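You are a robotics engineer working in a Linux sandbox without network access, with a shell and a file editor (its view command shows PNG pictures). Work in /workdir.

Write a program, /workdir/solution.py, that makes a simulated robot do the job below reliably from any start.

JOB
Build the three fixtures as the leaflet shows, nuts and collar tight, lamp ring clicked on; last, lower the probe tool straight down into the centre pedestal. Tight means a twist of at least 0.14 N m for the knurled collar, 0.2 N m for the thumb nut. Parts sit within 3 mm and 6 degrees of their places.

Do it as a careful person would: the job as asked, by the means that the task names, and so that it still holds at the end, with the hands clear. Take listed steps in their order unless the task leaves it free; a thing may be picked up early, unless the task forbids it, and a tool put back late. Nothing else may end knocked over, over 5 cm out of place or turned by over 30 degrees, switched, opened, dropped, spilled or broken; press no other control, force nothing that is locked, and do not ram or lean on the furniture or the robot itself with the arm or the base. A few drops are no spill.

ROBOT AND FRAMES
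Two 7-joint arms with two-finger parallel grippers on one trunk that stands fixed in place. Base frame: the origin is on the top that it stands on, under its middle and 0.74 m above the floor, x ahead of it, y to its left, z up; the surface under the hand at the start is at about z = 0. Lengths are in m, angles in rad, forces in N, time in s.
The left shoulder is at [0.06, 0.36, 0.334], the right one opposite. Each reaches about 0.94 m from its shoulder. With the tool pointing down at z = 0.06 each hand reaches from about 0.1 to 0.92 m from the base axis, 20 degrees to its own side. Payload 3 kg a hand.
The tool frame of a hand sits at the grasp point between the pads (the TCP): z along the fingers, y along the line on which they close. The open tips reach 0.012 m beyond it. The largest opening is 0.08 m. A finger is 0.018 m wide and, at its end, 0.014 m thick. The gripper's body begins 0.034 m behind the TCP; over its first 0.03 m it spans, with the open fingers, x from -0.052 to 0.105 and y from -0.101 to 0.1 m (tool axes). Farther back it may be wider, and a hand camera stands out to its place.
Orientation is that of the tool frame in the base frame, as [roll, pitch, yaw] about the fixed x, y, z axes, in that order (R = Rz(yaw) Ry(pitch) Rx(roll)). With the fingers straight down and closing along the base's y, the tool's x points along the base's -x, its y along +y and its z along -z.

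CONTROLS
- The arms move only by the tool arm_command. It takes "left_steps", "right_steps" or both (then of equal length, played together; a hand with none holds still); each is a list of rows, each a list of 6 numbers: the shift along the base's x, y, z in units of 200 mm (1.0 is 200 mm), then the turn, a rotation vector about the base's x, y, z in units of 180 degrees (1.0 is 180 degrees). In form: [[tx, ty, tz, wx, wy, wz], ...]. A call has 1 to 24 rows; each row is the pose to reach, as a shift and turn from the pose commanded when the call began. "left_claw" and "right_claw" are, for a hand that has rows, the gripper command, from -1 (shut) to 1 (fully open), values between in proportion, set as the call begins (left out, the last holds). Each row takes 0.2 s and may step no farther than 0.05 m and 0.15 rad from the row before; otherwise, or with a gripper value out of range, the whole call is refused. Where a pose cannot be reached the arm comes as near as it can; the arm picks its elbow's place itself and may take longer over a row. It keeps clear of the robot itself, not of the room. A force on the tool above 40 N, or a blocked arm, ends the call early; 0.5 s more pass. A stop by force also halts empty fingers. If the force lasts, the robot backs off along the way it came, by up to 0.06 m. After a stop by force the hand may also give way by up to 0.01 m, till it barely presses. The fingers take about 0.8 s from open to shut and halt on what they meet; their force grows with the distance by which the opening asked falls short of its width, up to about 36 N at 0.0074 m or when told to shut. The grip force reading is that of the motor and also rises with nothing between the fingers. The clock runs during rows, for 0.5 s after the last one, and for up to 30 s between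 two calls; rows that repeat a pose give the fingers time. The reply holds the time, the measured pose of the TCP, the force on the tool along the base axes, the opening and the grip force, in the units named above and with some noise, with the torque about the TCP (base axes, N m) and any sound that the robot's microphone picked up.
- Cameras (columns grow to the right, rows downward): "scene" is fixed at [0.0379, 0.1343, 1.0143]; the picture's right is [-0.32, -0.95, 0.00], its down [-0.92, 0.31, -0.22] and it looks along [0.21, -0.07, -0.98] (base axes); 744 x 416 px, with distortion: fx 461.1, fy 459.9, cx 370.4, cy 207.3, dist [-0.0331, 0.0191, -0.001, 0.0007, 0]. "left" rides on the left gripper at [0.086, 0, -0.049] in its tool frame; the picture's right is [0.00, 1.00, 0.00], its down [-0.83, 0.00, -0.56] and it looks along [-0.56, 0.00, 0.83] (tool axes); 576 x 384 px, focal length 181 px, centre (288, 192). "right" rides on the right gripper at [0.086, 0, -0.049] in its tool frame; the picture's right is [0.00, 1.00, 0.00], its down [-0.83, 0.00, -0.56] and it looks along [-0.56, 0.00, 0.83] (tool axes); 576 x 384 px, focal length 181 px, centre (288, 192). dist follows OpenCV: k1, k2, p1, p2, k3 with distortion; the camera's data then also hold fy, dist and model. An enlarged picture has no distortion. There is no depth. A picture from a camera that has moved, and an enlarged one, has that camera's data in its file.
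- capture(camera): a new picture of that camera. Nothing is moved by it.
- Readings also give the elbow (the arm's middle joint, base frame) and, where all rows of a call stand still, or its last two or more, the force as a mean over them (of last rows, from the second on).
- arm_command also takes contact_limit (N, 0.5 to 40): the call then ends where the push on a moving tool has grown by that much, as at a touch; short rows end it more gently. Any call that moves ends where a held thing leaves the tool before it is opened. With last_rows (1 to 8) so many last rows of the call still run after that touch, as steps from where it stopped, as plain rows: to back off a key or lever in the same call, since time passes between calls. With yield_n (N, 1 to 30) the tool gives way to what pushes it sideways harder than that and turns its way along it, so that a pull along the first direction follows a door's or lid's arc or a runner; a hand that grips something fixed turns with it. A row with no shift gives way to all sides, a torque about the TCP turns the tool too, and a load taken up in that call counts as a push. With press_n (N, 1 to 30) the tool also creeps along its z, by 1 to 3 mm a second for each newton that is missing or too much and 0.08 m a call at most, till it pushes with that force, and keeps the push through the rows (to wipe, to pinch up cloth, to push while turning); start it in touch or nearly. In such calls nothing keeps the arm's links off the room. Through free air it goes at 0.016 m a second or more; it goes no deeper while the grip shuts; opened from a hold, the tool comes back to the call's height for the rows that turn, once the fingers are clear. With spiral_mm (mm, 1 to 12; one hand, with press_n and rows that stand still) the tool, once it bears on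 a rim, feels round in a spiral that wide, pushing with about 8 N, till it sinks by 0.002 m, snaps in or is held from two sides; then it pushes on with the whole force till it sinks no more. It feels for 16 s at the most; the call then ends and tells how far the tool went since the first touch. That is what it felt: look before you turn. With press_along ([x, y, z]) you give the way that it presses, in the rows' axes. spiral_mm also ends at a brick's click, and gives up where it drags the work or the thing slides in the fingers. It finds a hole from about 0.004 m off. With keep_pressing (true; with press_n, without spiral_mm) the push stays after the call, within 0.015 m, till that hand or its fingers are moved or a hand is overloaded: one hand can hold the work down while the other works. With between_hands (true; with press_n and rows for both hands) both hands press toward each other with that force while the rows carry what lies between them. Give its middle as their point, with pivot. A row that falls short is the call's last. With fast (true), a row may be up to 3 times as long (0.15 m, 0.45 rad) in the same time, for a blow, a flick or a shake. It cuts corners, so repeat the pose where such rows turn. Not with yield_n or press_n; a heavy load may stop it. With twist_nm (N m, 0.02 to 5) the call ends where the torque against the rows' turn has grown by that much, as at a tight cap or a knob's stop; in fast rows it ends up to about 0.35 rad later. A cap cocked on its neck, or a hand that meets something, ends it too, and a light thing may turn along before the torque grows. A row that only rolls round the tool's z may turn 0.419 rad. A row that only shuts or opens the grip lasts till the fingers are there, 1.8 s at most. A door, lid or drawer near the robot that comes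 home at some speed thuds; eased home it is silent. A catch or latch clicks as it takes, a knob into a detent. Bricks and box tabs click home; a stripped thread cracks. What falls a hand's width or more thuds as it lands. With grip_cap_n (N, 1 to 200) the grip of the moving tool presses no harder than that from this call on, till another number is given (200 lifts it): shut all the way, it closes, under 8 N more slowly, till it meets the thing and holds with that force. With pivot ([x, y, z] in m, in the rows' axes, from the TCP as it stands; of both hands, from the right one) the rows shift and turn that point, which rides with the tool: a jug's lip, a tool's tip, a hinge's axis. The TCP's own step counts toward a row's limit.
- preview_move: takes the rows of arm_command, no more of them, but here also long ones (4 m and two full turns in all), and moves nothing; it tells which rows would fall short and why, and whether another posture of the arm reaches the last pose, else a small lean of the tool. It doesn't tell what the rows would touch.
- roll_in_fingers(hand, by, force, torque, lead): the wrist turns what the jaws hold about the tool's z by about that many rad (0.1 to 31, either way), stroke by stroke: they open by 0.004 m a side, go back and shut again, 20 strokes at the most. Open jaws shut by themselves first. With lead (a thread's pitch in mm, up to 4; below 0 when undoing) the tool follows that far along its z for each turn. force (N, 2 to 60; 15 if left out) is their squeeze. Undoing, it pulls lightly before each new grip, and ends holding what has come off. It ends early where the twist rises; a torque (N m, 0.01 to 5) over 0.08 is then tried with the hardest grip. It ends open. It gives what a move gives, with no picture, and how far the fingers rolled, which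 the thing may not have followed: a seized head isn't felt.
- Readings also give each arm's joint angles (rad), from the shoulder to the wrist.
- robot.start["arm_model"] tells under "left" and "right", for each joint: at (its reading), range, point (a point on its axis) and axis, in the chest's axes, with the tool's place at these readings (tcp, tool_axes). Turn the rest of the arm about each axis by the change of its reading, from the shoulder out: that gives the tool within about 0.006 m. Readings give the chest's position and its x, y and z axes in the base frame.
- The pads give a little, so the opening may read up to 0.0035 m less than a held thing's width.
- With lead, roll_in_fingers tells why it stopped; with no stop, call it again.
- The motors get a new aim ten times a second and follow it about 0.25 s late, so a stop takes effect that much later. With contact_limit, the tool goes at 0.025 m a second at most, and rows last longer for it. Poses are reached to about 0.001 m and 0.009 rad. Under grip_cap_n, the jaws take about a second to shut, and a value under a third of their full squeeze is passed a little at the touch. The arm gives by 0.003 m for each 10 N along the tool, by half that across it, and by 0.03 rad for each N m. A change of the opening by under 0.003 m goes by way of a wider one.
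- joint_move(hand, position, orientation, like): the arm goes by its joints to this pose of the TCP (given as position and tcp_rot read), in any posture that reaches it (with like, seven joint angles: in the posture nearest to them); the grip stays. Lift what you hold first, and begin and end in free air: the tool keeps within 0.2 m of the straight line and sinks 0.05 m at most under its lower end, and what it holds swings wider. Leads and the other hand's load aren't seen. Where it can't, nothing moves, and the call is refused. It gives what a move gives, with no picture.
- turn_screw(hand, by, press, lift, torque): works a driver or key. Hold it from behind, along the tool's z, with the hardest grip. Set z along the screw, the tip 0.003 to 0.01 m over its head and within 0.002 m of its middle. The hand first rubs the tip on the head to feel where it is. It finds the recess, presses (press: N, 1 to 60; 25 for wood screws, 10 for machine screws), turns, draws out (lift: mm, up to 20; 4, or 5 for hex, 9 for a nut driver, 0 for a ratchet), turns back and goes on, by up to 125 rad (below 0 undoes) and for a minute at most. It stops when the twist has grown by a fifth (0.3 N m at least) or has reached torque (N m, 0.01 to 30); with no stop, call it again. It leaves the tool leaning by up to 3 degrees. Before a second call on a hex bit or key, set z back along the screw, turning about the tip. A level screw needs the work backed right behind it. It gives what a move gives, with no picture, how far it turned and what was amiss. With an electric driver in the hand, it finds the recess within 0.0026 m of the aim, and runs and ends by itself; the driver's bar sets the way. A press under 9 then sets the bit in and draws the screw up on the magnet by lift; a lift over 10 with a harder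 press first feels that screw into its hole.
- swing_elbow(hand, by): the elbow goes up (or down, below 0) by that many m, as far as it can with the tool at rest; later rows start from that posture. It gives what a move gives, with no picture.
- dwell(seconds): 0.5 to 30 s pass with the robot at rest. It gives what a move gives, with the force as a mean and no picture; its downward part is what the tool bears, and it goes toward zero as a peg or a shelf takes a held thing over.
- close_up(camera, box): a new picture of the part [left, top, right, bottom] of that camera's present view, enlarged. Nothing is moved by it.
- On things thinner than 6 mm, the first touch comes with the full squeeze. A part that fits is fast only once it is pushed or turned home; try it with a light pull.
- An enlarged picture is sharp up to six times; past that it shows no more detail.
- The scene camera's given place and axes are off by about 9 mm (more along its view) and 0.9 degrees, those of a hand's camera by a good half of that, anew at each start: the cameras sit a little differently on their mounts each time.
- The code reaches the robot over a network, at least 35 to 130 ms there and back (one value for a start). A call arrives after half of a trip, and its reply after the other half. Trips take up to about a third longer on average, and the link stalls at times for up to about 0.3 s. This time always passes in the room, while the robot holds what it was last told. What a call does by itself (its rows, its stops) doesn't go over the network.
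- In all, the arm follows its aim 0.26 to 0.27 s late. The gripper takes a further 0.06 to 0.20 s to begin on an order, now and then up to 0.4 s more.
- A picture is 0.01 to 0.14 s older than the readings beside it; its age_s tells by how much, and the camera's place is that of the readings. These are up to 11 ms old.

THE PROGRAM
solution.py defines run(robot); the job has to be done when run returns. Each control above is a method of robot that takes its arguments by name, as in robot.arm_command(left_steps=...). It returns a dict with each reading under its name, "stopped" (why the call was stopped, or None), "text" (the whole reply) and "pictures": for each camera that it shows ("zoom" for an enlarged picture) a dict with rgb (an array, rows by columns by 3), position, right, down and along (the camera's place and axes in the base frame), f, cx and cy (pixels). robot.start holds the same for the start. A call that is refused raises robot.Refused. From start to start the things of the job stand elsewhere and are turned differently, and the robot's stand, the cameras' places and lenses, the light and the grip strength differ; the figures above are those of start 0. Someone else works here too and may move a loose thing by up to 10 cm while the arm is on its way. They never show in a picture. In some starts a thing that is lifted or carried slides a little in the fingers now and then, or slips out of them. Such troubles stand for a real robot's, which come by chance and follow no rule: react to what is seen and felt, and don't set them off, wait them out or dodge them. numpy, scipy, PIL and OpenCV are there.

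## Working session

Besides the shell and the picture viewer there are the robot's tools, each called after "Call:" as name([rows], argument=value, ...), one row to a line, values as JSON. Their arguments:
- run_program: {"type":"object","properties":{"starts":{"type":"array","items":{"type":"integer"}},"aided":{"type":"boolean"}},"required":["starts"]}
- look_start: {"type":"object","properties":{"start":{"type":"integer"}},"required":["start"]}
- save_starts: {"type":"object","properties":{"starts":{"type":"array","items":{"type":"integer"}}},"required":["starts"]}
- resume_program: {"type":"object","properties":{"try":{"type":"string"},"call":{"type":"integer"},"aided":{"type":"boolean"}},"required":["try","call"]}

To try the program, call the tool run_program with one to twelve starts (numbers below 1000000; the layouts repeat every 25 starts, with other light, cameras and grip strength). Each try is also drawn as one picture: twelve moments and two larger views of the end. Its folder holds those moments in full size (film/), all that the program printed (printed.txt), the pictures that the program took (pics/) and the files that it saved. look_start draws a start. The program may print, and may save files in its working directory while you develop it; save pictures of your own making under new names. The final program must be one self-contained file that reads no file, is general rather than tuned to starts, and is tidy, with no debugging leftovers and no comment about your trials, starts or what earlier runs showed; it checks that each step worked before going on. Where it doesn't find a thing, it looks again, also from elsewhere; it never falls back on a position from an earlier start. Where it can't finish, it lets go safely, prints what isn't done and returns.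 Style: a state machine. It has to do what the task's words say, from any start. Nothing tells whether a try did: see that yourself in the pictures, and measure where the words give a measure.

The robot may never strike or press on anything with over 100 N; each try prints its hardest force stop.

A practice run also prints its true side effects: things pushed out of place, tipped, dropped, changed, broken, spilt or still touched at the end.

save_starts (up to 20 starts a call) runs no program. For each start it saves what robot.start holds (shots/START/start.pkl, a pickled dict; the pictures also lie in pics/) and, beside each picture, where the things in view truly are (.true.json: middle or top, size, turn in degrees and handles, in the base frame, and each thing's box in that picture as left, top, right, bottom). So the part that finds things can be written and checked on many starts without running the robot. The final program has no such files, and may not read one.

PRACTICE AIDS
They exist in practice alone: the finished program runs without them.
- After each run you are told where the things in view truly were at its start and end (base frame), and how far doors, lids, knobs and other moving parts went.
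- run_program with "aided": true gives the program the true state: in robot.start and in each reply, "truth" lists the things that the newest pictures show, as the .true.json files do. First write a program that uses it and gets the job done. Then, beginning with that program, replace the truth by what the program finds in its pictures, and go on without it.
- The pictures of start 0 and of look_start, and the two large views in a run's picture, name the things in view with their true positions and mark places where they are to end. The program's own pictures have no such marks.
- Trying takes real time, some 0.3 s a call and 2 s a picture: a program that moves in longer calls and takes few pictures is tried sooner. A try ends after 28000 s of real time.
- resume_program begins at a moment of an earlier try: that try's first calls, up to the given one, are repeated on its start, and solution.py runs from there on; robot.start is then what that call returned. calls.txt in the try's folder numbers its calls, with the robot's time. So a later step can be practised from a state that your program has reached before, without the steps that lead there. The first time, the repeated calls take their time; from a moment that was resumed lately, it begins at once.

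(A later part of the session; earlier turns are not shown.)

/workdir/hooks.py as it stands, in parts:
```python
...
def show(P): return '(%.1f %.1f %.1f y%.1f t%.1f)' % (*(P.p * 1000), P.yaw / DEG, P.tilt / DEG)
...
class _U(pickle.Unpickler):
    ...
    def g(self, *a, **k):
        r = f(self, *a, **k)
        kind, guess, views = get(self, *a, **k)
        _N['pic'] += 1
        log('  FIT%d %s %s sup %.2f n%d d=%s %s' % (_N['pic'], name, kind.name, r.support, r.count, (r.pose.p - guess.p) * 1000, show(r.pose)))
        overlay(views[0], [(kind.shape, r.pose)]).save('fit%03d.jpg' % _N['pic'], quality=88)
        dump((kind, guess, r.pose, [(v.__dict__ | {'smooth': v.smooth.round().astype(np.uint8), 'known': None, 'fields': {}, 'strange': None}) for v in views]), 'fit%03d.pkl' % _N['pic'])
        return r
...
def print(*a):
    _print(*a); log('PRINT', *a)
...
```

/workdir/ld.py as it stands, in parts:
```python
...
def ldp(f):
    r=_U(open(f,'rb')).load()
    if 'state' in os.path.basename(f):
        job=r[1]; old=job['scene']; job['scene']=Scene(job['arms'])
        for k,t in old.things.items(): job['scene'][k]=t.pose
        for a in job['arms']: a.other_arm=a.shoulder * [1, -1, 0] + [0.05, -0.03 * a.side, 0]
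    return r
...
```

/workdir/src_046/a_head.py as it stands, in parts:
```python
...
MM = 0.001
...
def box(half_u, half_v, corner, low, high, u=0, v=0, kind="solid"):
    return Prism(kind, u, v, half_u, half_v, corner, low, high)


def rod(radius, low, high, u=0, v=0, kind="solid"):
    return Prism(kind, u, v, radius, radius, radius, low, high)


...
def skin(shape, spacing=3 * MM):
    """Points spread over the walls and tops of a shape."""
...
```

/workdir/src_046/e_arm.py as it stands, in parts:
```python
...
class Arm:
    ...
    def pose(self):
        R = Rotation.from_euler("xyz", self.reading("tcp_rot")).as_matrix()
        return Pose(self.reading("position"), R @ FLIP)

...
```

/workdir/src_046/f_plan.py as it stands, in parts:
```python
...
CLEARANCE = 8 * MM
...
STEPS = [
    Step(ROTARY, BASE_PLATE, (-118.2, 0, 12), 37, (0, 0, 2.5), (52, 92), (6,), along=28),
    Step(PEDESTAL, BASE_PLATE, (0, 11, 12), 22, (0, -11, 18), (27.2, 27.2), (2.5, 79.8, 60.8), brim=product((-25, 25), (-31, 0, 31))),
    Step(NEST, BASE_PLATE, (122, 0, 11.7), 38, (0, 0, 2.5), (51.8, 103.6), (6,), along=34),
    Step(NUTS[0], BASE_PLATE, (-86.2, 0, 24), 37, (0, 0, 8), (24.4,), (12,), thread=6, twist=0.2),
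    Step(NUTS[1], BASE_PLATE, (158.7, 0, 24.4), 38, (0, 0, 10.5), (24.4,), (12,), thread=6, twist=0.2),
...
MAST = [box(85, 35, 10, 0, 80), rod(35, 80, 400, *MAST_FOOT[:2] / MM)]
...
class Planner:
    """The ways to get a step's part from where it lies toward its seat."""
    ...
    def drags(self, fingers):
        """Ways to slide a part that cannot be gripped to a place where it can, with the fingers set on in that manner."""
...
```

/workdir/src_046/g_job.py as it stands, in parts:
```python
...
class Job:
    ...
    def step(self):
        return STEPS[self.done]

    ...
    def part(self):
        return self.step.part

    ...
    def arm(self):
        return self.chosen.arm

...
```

```bash
cd /workdir; sed -n 331,600p src/g_job.py; cat hooks.py build.sh
```

```text
    def feasible(self, plan):
        """Whether the arm has a way to the part and on to its goal."""
        arm, opening = plan.arm, plan.grip.width + CLEARANCE
        pick = self.scene[self.part] * plan.grip.pose
        if any(arm is other and np.linalg.norm(turn_of(pose.R.T @ pick.R)) < 4 * DEG and np.linalg.norm(pose.p - pick.p) < 8 * MM
               for other, pose in self.unreachable):
            return False
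        way = self.scene.route(arm, arm.aim, arm.upright, self.descent(plan), opening)
        return bool(way and (plan.purpose is Purpose.DRAG or self.scene.route(
            arm, pick, way.joints_at_end, self.delivery(plan, plan.grip.pose), opening, (self.part, plan.grip.pose.inv()))))

    def descent(self, plan):
        """The hand's last poses on its way to the part."""
        pick = self.scene[self.part] * plan.grip.pose
        return [pick * HOVER, pick] + [plan.goal * plan.grip.pose] * (plan.purpose is Purpose.DRAG)

    def delivery(self, plan, grip):
        """The hand's last poses on the part's way to its goal."""
        lift = {Purpose.SEAT: self.step.depth + 16 * MM, Purpose.FETCH: 14 * MM, Purpose.PASS: 0}[plan.purpose]
        return [(plan.goal * grip).shifted(UP * lift), plan.goal * grip]

    def seated(self, pose, above=0.0):
        """Whether a part at this pose is in its seat, or no more than so far above it. Tools may lean in their holes."""
        error = self.scene.seat(self.step).inv() * pose
        swing = abs(wrap(error.yaw, self.part.period)) if self.part.period else 0
        play = 2 if self.part in TOOLS else 1
        return (np.linalg.norm(error.p[:2]) < 2.3 * MM * play and -2.3 * MM < error.p[2] < 2.3 * MM + above
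                and swing < 4.5 * DEG and error.tilt < 4.5 * DEG * play)

    def plan(self):
        if self.fastened and self.seated(self.scene[self.part]):
            self.done += 1
            return State.NEXT_STEP
        self.rounds += 1
        self.chosen = next(filter(self.feasible, Planner(self.scene, self.step).plans()), None)
        if self.chosen and self.rounds <= ROUNDS:
            return State.APPROACH
        self.unreachable, self.failures = [], self.failures + 2
        return self.retry("there is no way to grip it", State.INSPECT)

    def approach(self):
        """Brings the hand over the part and takes a close look at it."""
        guess, grip = self.scene[self.part], self.chosen.grip
        stopped = self.make_way(self.arm) or self.travel(self.arm, *self.descent(self.chosen), opening=grip.width + CLEARANCE)
        if stopped:
            self.unreachable.append((self.arm, guess * grip.pose))
            return State.PLAN if stopped == NO_WAY else self.retry(f"the arm did not get there ({stopped})", State.PLAN)
        fit = self.recognise(spins(self.part, guess), [self.sight(self.arm, (self.part, guess))], 6 * MM)
        if fit.support < (LIKELY - 0.08 if self.inspected else SURE):
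            return State.INSPECT if fit.support > 0.3 or self.inspected else self.retry("it is not where it was", self.seek())
        self.scene[self.part] = fit.pose
        if np.linalg.norm(turn_of(fit.pose.R @ guess.R.T)) > 10 * DEG:
            return State.PLAN
        if self.chosen.purpose is Purpose.DRAG:
            return State.DRAG
        if self.scene.effort(self.arm, fit.pose, grip, self.scene.obstacles(self.part, near=fit.pose.p), MM) == np.inf:
            return State.PLAN
        return State.GRASP

    def drag(self):
        """Slides the part along, under the fingertips or ahead of one. It may lag or stray, so it is then looked for anew."""
        arm, pose = self.arm, self.scene[self.part]
        start, shift = pose * self.chosen.grip.pose, (self.chosen.goal.p - pose.p) * [1, 1, 0]
        arm.settle(start * Pose(UP * 12 * MM), start.R[:, 2])
        press = dict(press_n=5, press_along=[0, 0, -1]) if arm.touch(start, 3) else {}
        stopped = arm.move(arm.aim.shifted(shift), speed=0.025, rest=1, contact_limit=14, **press)
        clear = arm.aim.shifted(unit(UP - unit(shift)) * 6 * MM)
        arm.move(clear, clear * HOVER, speed=0.08, rest=2)
        self.unreachable.append((arm, start))
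        state = self.seek(pose.p + shift / 2)
        return self.retry("it could not be slid", state) if stopped else state

    def close_on(self, arm, hand, grip):
        """Takes the part with the hand at this pose. Returns what went wrong, or None."""
        part, back = self.part, hand.R[:, 2]
        overlap = grip.pose.to_local(part.skin)[:, 2].max() + TIP
        arm.settle(hand.shifted(back * (overlap + 3 * MM)), back)
        if arm.touch(hand, 6) and np.linalg.norm(arm.pose.p - hand.p) > np.clip(overlap / 3, 2.2 * MM, 4 * MM):
            return "the fingers met something on their way to it"
        arm.set_opening(0)
        return None if grip.fits(arm.opening) else "the fingers did not close on it"

    def back_off(self, arm, grip, by=HOVER):
        arm.set_opening(max(grip.width + CLEARANCE, arm.opening))
        arm.move(arm.pose * by, speed=0.08, rest=2)

    def grasp(self):
        arm, grip, pose = self.arm, self.chosen.grip, self.scene[self.part]
        problem = self.close_on(arm, pose * grip.pose, grip)
        if problem:
            self.back_off(arm, grip)
            self.unreachable.append((arm, pose * grip.pose))
            return self.retry(problem, State.INSPECT)
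        self.held = grip.pose.inv().shifted(arm.pose.to_local((pose * grip.pose).p) * [1, 0, 1])
        if self.step.thread and self.seated(pose, self.step.thread):
            return State.SCREW if self.step.twist else State.CLICK
        return State.CARRY

    def carry(self):
        path = self.delivery(self.chosen, self.held.inv())
        if self.travel(self.arm, *path) or not self.holding():
            return State.RECOVER
        if self.chosen.purpose is Purpose.FETCH:
            self.arm.touch(path[-1].shifted(UP * 0.3 * MM), 3)
        return {Purpose.SEAT: State.ALIGN, Purpose.FETCH: State.RELEASE, Purpose.PASS: State.TAKE}[self.chosen.purpose]

    def take(self):
        """The other hand takes the part by its top, and the first lets go."""
        part, giver, sequel = self.part, self.arm, self.chosen.sequel
        taker, grip, guess = sequel.arm, sequel.grip, self.arm.pose * self.held
        if self.travel(taker, guess * grip.pose * STAND_OFF, guess * grip.pose, opening=grip.width + CLEARANCE):
            self.park(taker)
            return State.RECOVER
        views = [self.sight(arm, (part, guess), margin=10 * MM) for arm in self.arms]
        views = [view.behind(other.blockers) for view, other in zip(views, views[::-1])]
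        pose = self.in_both_views(guess, views).pose
        problem = self.close_on(taker, pose * grip.pose, grip) if self.holding() else "it is gone"
        loser = taker if problem else giver
        if not problem:
            self.held = grip.pose.inv().shifted(taker.pose.to_local((pose * grip.pose).p) * [1, 0, 1])
        self.back_off(loser, grip if problem else self.chosen.grip, STAND_OFF)
        self.chosen = self.chosen if problem else sequel
        self.park(loser)
        return State.RECOVER if problem or not self.holding() else State.CARRY

    def recover(self):
        """After a carry that went wrong: takes the part back, or looks for it if it has left the fingers."""
        arm, origin = self.arm, self.scene[self.part]
        if self.holding():
            self.unreachable.append((arm, origin * self.chosen.grip.pose))
            self.chosen = self.chosen._replace(goal=origin, purpose=Purpose.FETCH)
            return self.retry("the way was blocked", State.CARRY)
        centre, self.held = (arm.pose * self.held).p, None
        arm.move(arm.pose * HOVER, speed=0.1)
        return self.retry("it slipped out of the fingers", self.seek(centre))

    # ------------------------------------------------------------ putting it in

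    def align(self):
        """Measures the held part and its host in one picture."""
        step, arm, goal = self.step, self.arm, self.chosen.goal
        host = self.scene[step.host]
        on_plate = step.host is BASE_PLATE
        view = self.sight(arm, (self.part, arm.pose * self.held), (self.part, goal) if on_plate else (step.host, host))
        held = self.in_hand(view)
        self.held = view.hand.inv() * held.pose
        if not on_plate:
            fit = self.refine(step.host, host, [view], 2 * MM if step.host is CORE else MM, [(held.pose, self.part.shape)])
            if fit.support > LIKELY:
                self.scene[step.host] = fit.pose
        skew = wrap(self.scene[step.host].yaw - self.scene[BASE_PLATE].yaw, np.pi)
        self.skew = skew if step.host is CORE and abs(skew) > 2.5 * DEG else 0.0
        self.chosen = self.chosen._replace(goal=Pose(self.scene.seat(step).p, goal.R))
        return State.INSERT

    def height(self):
        """How far the held part is above its goal."""
        return (self.arm.pose * self.held).p[2] - self.chosen.goal.p[2]

    def insert(self):
        step, arm = self.step, self.arm
        seated, allowed = self.chosen.goal * Pose.level((0, 0, 0), self.skew) * self.held.inv(), step.thread + 2.2 * MM
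        arm.settle(seated.shifted(UP * (step.depth + 1.5 * MM)))
        self.link.heard = ""
        arm.touch(seated.shifted(-UP * 6 * MM), 7)
        before = np.inf
        while self.holding() and allowed < self.height() < before - 1.5 * MM:
            before = self.height()
            arm.move(arm.aim, rest=2, press_n=10, press_along=[0, 0, -1], spiral_mm=min(2 + self.failures, 4))
        if not self.holding():
            return State.RECOVER
        if self.height() > allowed + (0 if step.thread else np.clip(step.depth - 5 * MM, 0, 4 * MM)):
            arm.move(self.delivery(self.chosen, self.held.inv())[0], speed=0.04, rest=2)
            return self.retry("it did not go in", State.ALIGN)
        if self.skew:
            turns = (-self.skew - np.sign(self.skew) * SLOT_PLAY, -self.skew)
            arm.move(*(arm.aim.shifted(UP * MM).turned(UP * angle, np.zeros(3)) for angle in turns), rest=2)
        return State.SCREW if step.twist else State.CLICK if step.click else State.RELEASE

    def rim(self, yaw):
        """The hand's pose with its fingertips on the rim of the screwed part."""
        return Pose.level(self.chosen.goal.p + UP * (TIP + self.part.height / 2 + 0.5 * MM), yaw)

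    def screw(self):
        """Starts the thread under a light push, then runs the part nearly down, setting the fingers back after every few strokes."""
        arm, twist = self.arm, self.step.twist + TWIST_MARGINS[0]
        stroke = min(arm.roll(arm.aim) + (45 * arm.side + 145) * DEG, 145 * DEG)
        stopped = arm.move(arm.aim.turned(-UP * stroke, np.zeros(3)), press_n=4, press_along=[0, 0, -1], twist_nm=twist)
        angle = 0 if stopped else 2 * np.pi * (min(self.height(), self.step.thread) / PITCH - 0.7)
        arm.set_opening(self.chosen.grip.width + CLEARANCE)
        while angle > 2:
            arm.move(self.rim(arm.pose.yaw), speed=0.03, rest=1)
            reply = self.link.call("roll_in_fingers", hand=arm.hand, by=min(angle, 11.2), force=20, torque=twist, lead=PITCH / MM)
            arm.aim = arm.pose
            angle = 0 if reply["stopped"] or "stopped:" in reply["text"] else angle - 11.2
        return State.TIGHTEN

    def tighten(self):
        """Turns the part on with the hardest grip, stroke by stroke, until the wrist feels the twist."""
        arm = self.arm
        start = self.rim(arm.bearing(self.chosen.goal.p) + 60 * DEG)
        for margin in TWIST_MARGINS:
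            arm.set_opening(self.chosen.grip.width + CLEARANCE)
            arm.move(start.shifted(UP * 4 * MM))
            arm.settle(start)
            arm.set_opening(0)
            if not self.holding():
                break
            stopped = arm.move(start.turned(-UP * 150 * DEG, np.zeros(3)), twist_nm=self.step.twist + margin)
            arm.aim = arm.pose
            self.fastened = "torque grew" in (stopped or "")
            if self.fastened:
                return State.RELEASE
        return self.retry("it did not get tight", State.RELEASE)

    def click(self):
        """Presses the part home until it is heard to snap on, or holds against a light pull."""
        arm = self.arm
        if "snap" not in self.link.heard:
            arm.move(arm.aim, rest=10, press_n=self.step.click, press_along=[0, 0, -1])
            arm.move(arm.aim, rest=4, press_n=1, press_along=[0, 0, -1])
        if "snap" not in self.link.heard and not arm.touch(arm.aim.shifted(UP * 5 * MM), 4):
            arm.move(self.delivery(self.chosen, self.held.inv())[0], speed=0.04, rest=2)
            return self.retry("it did not click on", State.ALIGN)
        self.fastened = True
        return State.RELEASE

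    def release(self):
        goal = self.chosen.goal
        self.scene[self.part] = Pose(np.r_[(self.arm.pose * self.held).p[:2], goal.p[2]], goal.R)
        self.held, self.inspected = None, False
        self.back_off(self.arm, self.chosen.grip)
        return State.CHECK

    def check(self):
        """Looks at the part where it was left."""
        guess = self.scene[self.part]
        fit = self.refine(self.part, guess, [self.sight(self.arm, (self.part, guess))], 3 * MM)
        if fit.support < SURE or self.chosen.purpose is Purpose.SEAT and not self.seated(fit.pose):
            return State.INSPECT
        self.scene[self.part] = fit.pose
        return State.PLAN

    # ------------------------------------------------------------ ending

    def give_up(self):
        """Puts back what the hand holds, and tells what is left to do."""
        if self.held and self.holding():
            place = self.scene[self.part] * self.held.inv()
            self.travel(self.arm, place.shifted(UP * 14 * MM))
            self.arm.touch(self.arm.aim.shifted(-UP * (self.arm.aim * self.held).p[2]), 3)
            self.arm.set_opening(self.chosen.grip.width + CLEARANCE)
        self.held = None
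        print(f"Stopped at the {self.part.name}: {self.problem}.")
        print("Not done:", ", ".join(step.part.name for step in STEPS[self.done:]))
        return State.RETIRE

    def retire(self):
        for arm in self.arms:
            self.park(arm)
        return State.DONE


def run(robot):
    Job(robot).run()


# ======================= development hooks
import pickle, time, io, re, traceback
from PIL import Image
np.set_printoptions(precision=2, suppress=True, linewidth=200)
cv2.setNumThreads(1)
_LOG = open('log.txt', 'w')
_N = {'calls': 0, 'state': 0, 'pic': 0}
def log(*a):
    _print(*a, file=_LOG, flush=True)
_print = print
def show(P): return '(%.1f %.1f %.1f y%.1f t%.1f)' % (*(P.p * 1000), P.yaw / DEG, P.tilt / DEG)
def overlay(view, items, gamma=0.7):
    im = (255 * (view.smooth / 255) ** gamma).astype(np.uint8)
    for shape, pose in items:
        e = Edges(shape, pose, view, 0.6 * MM, np.clip(shape_size(shape) / 25, 0.6 * MM, 3 * MM))
        if not len(e.points): continue
        e.match(0.4 * MM); ok = (np.abs(e.errors(pose)) < np.maximum(0.45 * MM, 1.1 * e.scale)) & (e.weight > 0.25)
        for p, o in zip(e.pixels, ok):
            cv2.circle(im, tuple(int(round(x * 16)) for x in p), 12, (0, 255, 0) if o else (255, 0, 255), -1, cv2.LINE_AA, 4)
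    return Image.fromarray(im).rotate(180)
_KINDS = {k.name: k for k in [BASE_PLATE, LEAFLET, PARTS_RACK, TOOL_RACK, STAND] + [s.part for s in STEPS]}
class _P(pickle.Pickler):
    def persistent_id(s, o):
        if isinstance(o, Kind): return ('kind', o.name)
        if isinstance(o, Link): return ('link', '')
        if isinstance(o, State): return ('state', o.name)
        if isinstance(o, Purpose): return ('purpose', o.name)
        if isinstance(o, type) and o.__name__ in globals() and globals()[o.__name__] is o and o.__module__ == Pose.__module__: return ('class', o.__name__)
class _U(pickle.Unpickler):
    def persistent_load(s, i):
        return _KINDS[i[1]] if i[0] == 'kind' else s.link if i[0] == 'link' else State[i[1]] if i[0] == 'state' else Purpose[i[1]] if i[0] == 'purpose' else globals()[i[1]]
def dump(o, f): 
    with open(f, 'wb') as h: _P(h).dump(o)
_call = Link.call
def _logged(self, control, **k):
    t = time.time()
    try: r = _call(self, control, **k)
    except self.robot.Refused as e:
        log('  *REFUSED', control, e); raise
    _N['calls'] += 1
    if control in ('capture', 'close_up'): return r
    if control == 'preview_move':
        log('   #%d preview %s' % (_N['calls'], 'ok' if 'every row is in reach' in r['text'] else r['text'][:150])); return r
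    h = k.get('hand') or ('left' if 'left_steps' in k else 'right')
    opts = {a: (round(b, 3) if isinstance(b, float) else b) for a, b in k.items() if 'steps' not in a and a not in ('hand', 'position', 'orientation', 'like')}
    R = Rotation.from_euler('xyz', r[h + '_tcp_rot']).as_matrix() @ FLIP
    said = ' | '.join(l for l in r['text'].split('\n') if not re.match(r'(clock|left_|right_|chest|left joints|right joints|stops so far)', l) and l.strip())
    said = re.sub('the force on the tool changed by as much as was asked[^|]*', 'TOUCH', said).replace('; the commanded pose is now the measured one', '').replace(' tool went since the first touch', '').replace('it sank and bears again, or is held from two sides', 'SANK').replace('stopped in row', 'stop row').replace(' (right hand)', '').replace(' (left hand)', '')
    log(('  *' if said or 'press_n' in k or 'contact_limit' in k or control not in ('arm_command', 'joint_move') else '   ') + '#%d t%.0f %s%s %s %s -> %s o%.1f F%s T%s q%s %s' % (_N['calls'], r['clock'], h[0], len(k.get(h + '_steps', '')), '' if control == 'arm_command' else control, opts or '',
        show(Pose(r[h + '_position'], R)), r[h + '_opening'] * 1000, r[h + '_wrist_force'], r[h + '_ft_torque'], str(np.round(r[h + '_joint angles'], 1).tolist()).replace(' ', ''), said[:420]))
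    return r
Link.call = _logged
def _watch(name, get):
    f = getattr(Job, name)
    def g(self, *a, **k):
        r = f(self, *a, **k)
        kind, guess, views = get(self, *a, **k)
        _N['pic'] += 1
        log('  FIT%d %s %s sup %.2f n%d d=%s %s' % (_N['pic'], name, kind.name, r.support, r.count, (r.pose.p - guess.p) * 1000, show(r.pose)))
        overlay(views[0], [(kind.shape, r.pose)]).save('fit%03d.jpg' % _N['pic'], quality=88)
        dump((kind, guess, r.pose, [(v.__dict__ | {'smooth': v.smooth.round().astype(np.uint8), 'known': None, 'fields': {}, 'strange': None}) for v in views]), 'fit%03d.pkl' % _N['pic'])
        return r
    setattr(Job, name, g)
_watch('refine', lambda self, kind, guess, views, shift, also=(), **k: (kind, guess, [v.behind(self.scene.blockers(kind, guess.p) + list(also)) for v in views]))
_watch('in_hand', lambda self, view, *a, **k: (self.part, view.hand * self.held, [view]))
_watch('slanted', lambda self, guess, views: (self.part, guess, views))
_watch('tumbled', lambda self, guess, views: (self.part, guess, views))
_watch("in_both_views", lambda self, guess, views: (self.part, guess, views))
_enter = Job.enter
STOP = lambda job, state: False
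def _entered(self, state):
    _N['state'] += 1
    if STOP(self, state): return State.DONE
    keep = {k: v for k, v in self.__dict__.items() if not (k in ('tiles', 'overviews') and state.value > State.MAP.value)}
    if state.value > State.MAP.value:
        for a in self.arms: a.shots = []
    if state.name in ('MAP', 'NEXT_STEP', 'PLAN', 'GRASP', 'ALIGN', 'INSERT', 'SCREW', 'TIGHTEN', 'CLICK', 'SEARCH', 'DRAG', 'CARRY', 'RELEASE', 'INSPECT', 'TAKE'):
        dump((state, keep, dict(_N)), 'state%03d.pkl' % _N['state'])
    extra = ''
    if state is State.APPROACH: extra = '%s grip %s w%.0f goal %s %s' % (self.arm.hand, show(self.chosen.grip.pose), self.chosen.grip.width * 1000, show(self.chosen.goal), self.chosen.purpose.name)
    if state is State.RELEASE and self.held: extra = 'height %.2f' % (self.height() * 1000)
    log('S%d #%d %s %s real %.0f %s' % (_N['state'], _N['calls'], state.name, self.part.name if self.done < len(STEPS) else '', time.time() - _T0, extra))
    r = _enter(self, state)
    if state is State.MAP:
        for k, t in self.scene.things.items(): log('    ', k.name, show(t.pose))
    return r
Job.enter = _entered
def print(*a):
    _print(*a); log('PRINT', *a)
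_T0 = time.time()
RESUME = None
def run(robot):
    try:
        if RESUME is None:
            return Job(robot).run()
        import base64, zlib
        u = _U(io.BytesIO(zlib.decompress(base64.b64decode(RESUME)))); u.link = Link(robot)
        state, keep, n = u.load(); _N.update(n); _N['state'] -= 1
        job = Job.__new__(Job); job.tiles, job.overviews = {}, {}; job.__dict__.update(keep)
        if 'left_position' not in robot.start: u.link.call('dwell', seconds=0.5)
        old = job.scene; job.scene = Scene(job.arms); job.spots = getattr(job, 'spots', [])
        for k, t in old.things.items(): job.scene[k] = t.pose
        for a in job.arms: a.other_arm = Arm.OTHER(a)
        resumed(job, state)
    except Exception:
        log(traceback.format_exc()); raise
def resumed(job, state): job.run(state)
_ih = Job.in_hand
def _in_hand(self, view):
    r = _ih(self, view)
    guess, shape, frame = view.hand * self.held, self.part.shape, (view.hand.R, view.hand.p)
    spread = np.array([0.5 * MM, 0.25 * MM, 0.3 * MM, 0.004, 0.01, 0.004 * bool(self.part.period)])
    slid = search_shape(shape, guess, [view], step_grid((4 * MM, MM), 0, (8 * MM, MM), 0, (12 * DEG, 3 * DEG), 0), spread * [2, 1, 10, 1, 6, 1], *frame)
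    log('    slid %.2f %.2f' % (r.support, slid.support), view.hand.to_local(slid.pose.p) * 1000 - self.held.p * 1000, turn_of(guess.R.T @ slid.pose.R) / DEG)
    return r
Job.in_hand = _in_hand
Arm.OTHER = lambda a: a.shoulder * [1, -1, 0] + [0.05, -0.03 * a.side, 0]
_search = Job.search
def search(self):
    n = len(self.leads); r = _search(self)
    if not n and self.leads: log('  *leads', ' '.join('%s t%d' % (np.round(l.to_world(self.part.middle) * 1000).astype(int), l.tilt / DEG) for l in self.leads))
    return r
Job.search = search
#!/bin/bash
# build.sh clean | build.sh [-r statefile] [extra.py]
cd /workdir
if [ "$1" = clean ]; then cat src/[a-y]_*.py > solution.py; exit; fi
cat src/[a-y]_*.py hooks.py > solution.py
if [ "$1" = -r ]; then python3 -c "
import base64,zlib,sys
print('RESUME =',repr(base64.b64encode(zlib.compress(open('$2','rb').read())).decode()))" >> solution.py
n=$(basename $2 .pkl | sed 's/state0*//'); grep "^S$n " $(dirname $2)/log.txt; shift 2; fi
[ -n "$1" ] && cat $1 >> solution.py
python3 -m py_compile solution.py
```

```bash
cd /workdir; cat t14.py; cat ld.py; cat ed.py; ls runs/046_start17 | head -30; ls shots/17 shots/17/pics; cat t12.py | head -50
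```

```text
from ld import *
import time
st,job,n=ldp('runs/046_start17/state204.pkl'); sc=job['scene']; step=STEPS[job['done']]
print(step.part.name,show(sc[step.part]))
for low in (103,90,78):
    sc.fittings=[rod(*size,*arm.base[:2]/MM) for arm in sc.arms for size in ((low,0,30),(103,30,98),(96,98,160))]+MAST
    sc.columns=skin(sc.fittings,8*MM)
    P=Planner(sc,step); t=time.time()
    picks=sorted(P.picks(P.pose),key=lambda r:r[0])
    print(low,len(picks),[(round(e,1),a.hand,show(P.pose*g.pose)) for e,(a,g) in picks[:3]])
    pl=next(P.drags(P.pushers),None); print('  push',pl and (pl.arm.hand,show(P.pose*pl.grip.pose),(pl.goal.p-P.pose.p)*1000))
    pl=next(P.drags(P.presses),None); print('  press',pl and (pl.arm.hand,show(P.pose*pl.grip.pose),(pl.goal.p-P.pose.p)*1000),time.time()-t)
arm=sc.arms[0]
for lean in (40,45,50,55,60):
    for yaw in (-18,-45,-75,10):
        h=hand_pose(sc[step.part].p+UP*0.015,yaw*DEG,lean*DEG)
        print(lean,yaw,'slack %.0f'%(arm.slack(h)*1000),'hover %.0f'%(arm.slack(h*HOVER)*1000),'room %.0f'%(room(h,0.031,sc.obstacles(step.part))*1000),arm.posture([h*HOVER,h]) is not None)
from dev import *
import io
_KINDS = {k.name: k for k in [BASE_PLATE, LEAFLET, PARTS_RACK, TOOL_RACK, STAND] + [s.part for s in STEPS]}
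class _U(pickle.Unpickler):
    def persistent_load(s, i):
        return _KINDS[i[1]] if i[0] == 'kind' else None if i[0] == 'link' else State[i[1]] if i[0] == 'state' else Purpose[i[1]] if i[0] == 'purpose' else globals()[i[1]]
def ldp(f):
    r=_U(open(f,'rb')).load()
    if 'state' in os.path.basename(f):
        job=r[1]; old=job['scene']; job['scene']=Scene(job['arms'])
        for k,t in old.things.items(): job['scene'][k]=t.pose
        for a in job['arms']: a.other_arm=a.shoulder * [1, -1, 0] + [0.05, -0.03 * a.side, 0]
    return r
def ldfit(f):
    kind, guess, pose, vs = ldp(f); views=[]
    for d in vs:
        v=View.__new__(View); v.__dict__.update(d); v.smooth=v.smooth.astype(np.float32); views.append(v)
    return kind, guess, pose, views
_ldfit=ldfit
def ldfit(f):
    kind,guess,pose,views=_ldfit(f)
    for v in views:
        v.fields={}
        if not hasattr(v,'known') or v.known is None: v.known=np.zeros(v.size[::-1],np.float32)
    return kind,guess,pose,views
def sub(f,a,b):
    f='src/'+f if '/' not in f and f[1]=='_' else f
    s=open(f).read(); assert s.count(a)==1,(f,a[:60],s.count(a)); open(f,'w').write(s.replace(a,b))
def between(f,a,b,new):
    f='src/'+f if '/' not in f and f[1]=='_' else f
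    s=open(f).read(); assert s.count(a)==1,(f,a,s.count(a)); i=s.index(a); j=s.index(b,i+1) if b else len(s); open(f,'w').write(s[:i]+new+s[j:])
calls.txt
film
film.png
fit001.jpg
fit001.pkl
fit002.jpg
fit002.pkl
fit003.jpg
fit003.pkl
fit004.jpg
fit004.pkl
fit005.jpg
fit005.pkl
fit006.jpg
fit006.pkl
fit007.jpg
fit007.pkl
fit008.jpg
fit008.pkl
fit009.jpg
fit009.pkl
fit010.jpg
fit010.pkl
fit011.jpg
fit011.pkl
fit012.jpg
fit012.pkl
fit013.jpg
fit013.pkl
fit014.jpg
shots/17:
pics
start.pkl

shots/17/pics:
000_left.json
000_left.png
000_left.true.json
000_right.json
000_right.png
000_right.true.json
000_scene.json
000_scene.png
000_scene.true.json
from ld import *
import re,collections,sys
class K:
    def __init__(s,t): s.tint=np.array(t)
GREEN=K((-0.75,-0.42))
res=collections.defaultdict(list)
for d in sorted(glob.glob('runs/04[0-6]_start*'))+glob.glob('runs/038*'):
    if not os.path.exists(d+'/log.txt'): continue
    for m in re.finditer(r'FIT(\d+) (refine|slanted|tumbled) (.*) sup (\S+)',open(d+'/log.txt').read()):
        if float(m[4])<0.57 or m[2]=='refine' and int(m[1])%3 and 'cell' not in m[3]: continue
        try: kind,guess,pose,views=ldfit(f'{d}/fit{int(m[1]):03d}.pkl')
        except Exception as e: continue
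        sh=[]
        for v in views[:2]:
            s=v.silhouette(pose,kind.shape)
            if s.any(): sh.append(tint_match(GREEN if kind is CELL else kind,v.smooth[s],v).mean())
            if kind is CELL and float(m[4])>0.97 and '--g' in sys.argv:
                l=np.log(v.smooth[s]+8)-v.grey; t=l[:,::2]-l[:,1:2]; t=t[t[:,0]<-0.3]; print(len(t),np.median(t,0) if len(t) else '')
        if sh: res[kind.name].append((round(float(max(sh)),2),d[5:].replace('_start','/'),m[1],m[4],len(views)))
for k,v in res.items(): print(k,len(v),[' '.join(map(str,x)) for x in sorted(v)[:(14 if 'cell' in k else 4)]])
```

View /workdir/start0/pics/000_scene.png

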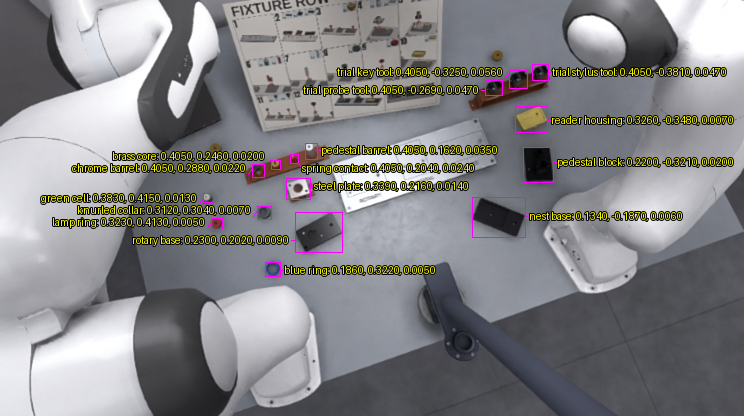

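```bash
cd /workdir; cat > t14.py <<'E'
from ld import *
import time
st,job,n=ldp('runs/046_start17/state204.pkl'); sc=job['scene']; step=STEPS[job['done']]
print(step.part.name,show(sc[step.part]))
for low,mid in ((78,90),(78,85),(78,78)):
    sc.fittings=[rod(*size,*arm.base[:2]/MM) for arm in sc.arms for size in ((low,0,30),(mid,30,98),(96,98,160))]+MAST+[box(77,97,20,0,98,arm.base[0]/MM-77,arm.base[1]/MM) for arm in sc.arms]
    sc.columns=skin(sc.fittings,8*MM)
    P=Planner(sc,step); t=time.time()
    picks=sorted(P.picks(P.pose),key=lambda r:r[0])
    print(low,len(picks),[(round(e,1),a.hand,show(P.pose*g.pose)) for e,(a,g) in picks[:3]])
    for pl in islice(P.drags(P.pushers),4): print('  push',pl and (pl.arm.hand,show(P.pose*pl.grip.pose),pl.grip.width+CLEARANCE,(pl.goal.p-P.pose.p)*1000),time.time()-t)
    pl=next(P.drags(P.presses),None); print('  press',pl and (pl.arm.hand,show(P.pose*pl.grip.pose),(pl.goal.p-P.pose.p)*1000),time.time()-t)
E
python3 t14.py
```

```text
lamp ring (168.1 325.5 0.0 yaw -0.0 tilt 0.0)
78 0 []
  push ('left', '(175.6 302.8 18.3 yaw 12.3 tilt 50.0)', 0.08000000000000002, array([ 12.76, -58.63,   0.  ])) 0.44178175926208496
  push ('left', '(187.3 339.6 18.3 yaw -47.7 tilt 50.0)', 0.08000000000000002, array([44.4 , 40.36,  0.  ])) 0.5859024524688721
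  push ('left', '(175.6 302.8 18.3 yaw 12.3 tilt 50.0)', 0.08000000000000002, array([ 17.01, -78.17,   0.  ])) 1.3687140941619873
  push ('left', '(187.3 339.6 18.3 yaw -47.7 tilt 50.0)', 0.08000000000000002, array([59.19, 53.82,  0.  ])) 1.4593956470489502
  press None 5.288395166397095
78 0 []
  push ('left', '(181.2 305.6 18.3 yaw 27.3 tilt 50.0)', 0.08000000000000002, array([ 27.5 , -53.33,   0.  ])) 0.4142591953277588
  push ('left', '(190.3 334.1 18.3 yaw -62.7 tilt 50.0)', 0.08000000000000002, array([53.33, 27.5 ,  0.  ])) 0.5383977890014648
  push ('left', '(175.6 302.8 18.3 yaw 12.3 tilt 50.0)', 0.08000000000000002, array([ 12.76, -58.63,   0.  ])) 0.6245882511138916
  push ('left', '(187.3 339.6 18.3 yaw -47.7 tilt 50.0)', 0.08000000000000002, array([44.4 , 40.36,  0.  ])) 0.7854418754577637
  press None 5.171746015548706
78 0 []
  push ('left', '(181.2 305.6 18.3 yaw 27.3 tilt 50.0)', 0.08000000000000002, array([ 27.5 , -53.33,   0.  ])) 0.5361988544464111
  push ('left', '(190.3 334.1 18.3 yaw -62.7 tilt 50.0)', 0.08000000000000002, array([53.33, 27.5 ,  0.  ])) 0.7084200382232666
  push ('left', '(175.6 302.8 18.3 yaw 12.3 tilt 50.0)', 0.08000000000000002, array([ 12.76, -58.63,   0.  ])) 0.8326683044433594
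  push ('left', '(187.3 339.6 18.3 yaw -47.7 tilt 50.0)', 0.08000000000000002, array([44.4 , 40.36,  0.  ])) 1.0611896514892578
  press None 4.331451892852783
```

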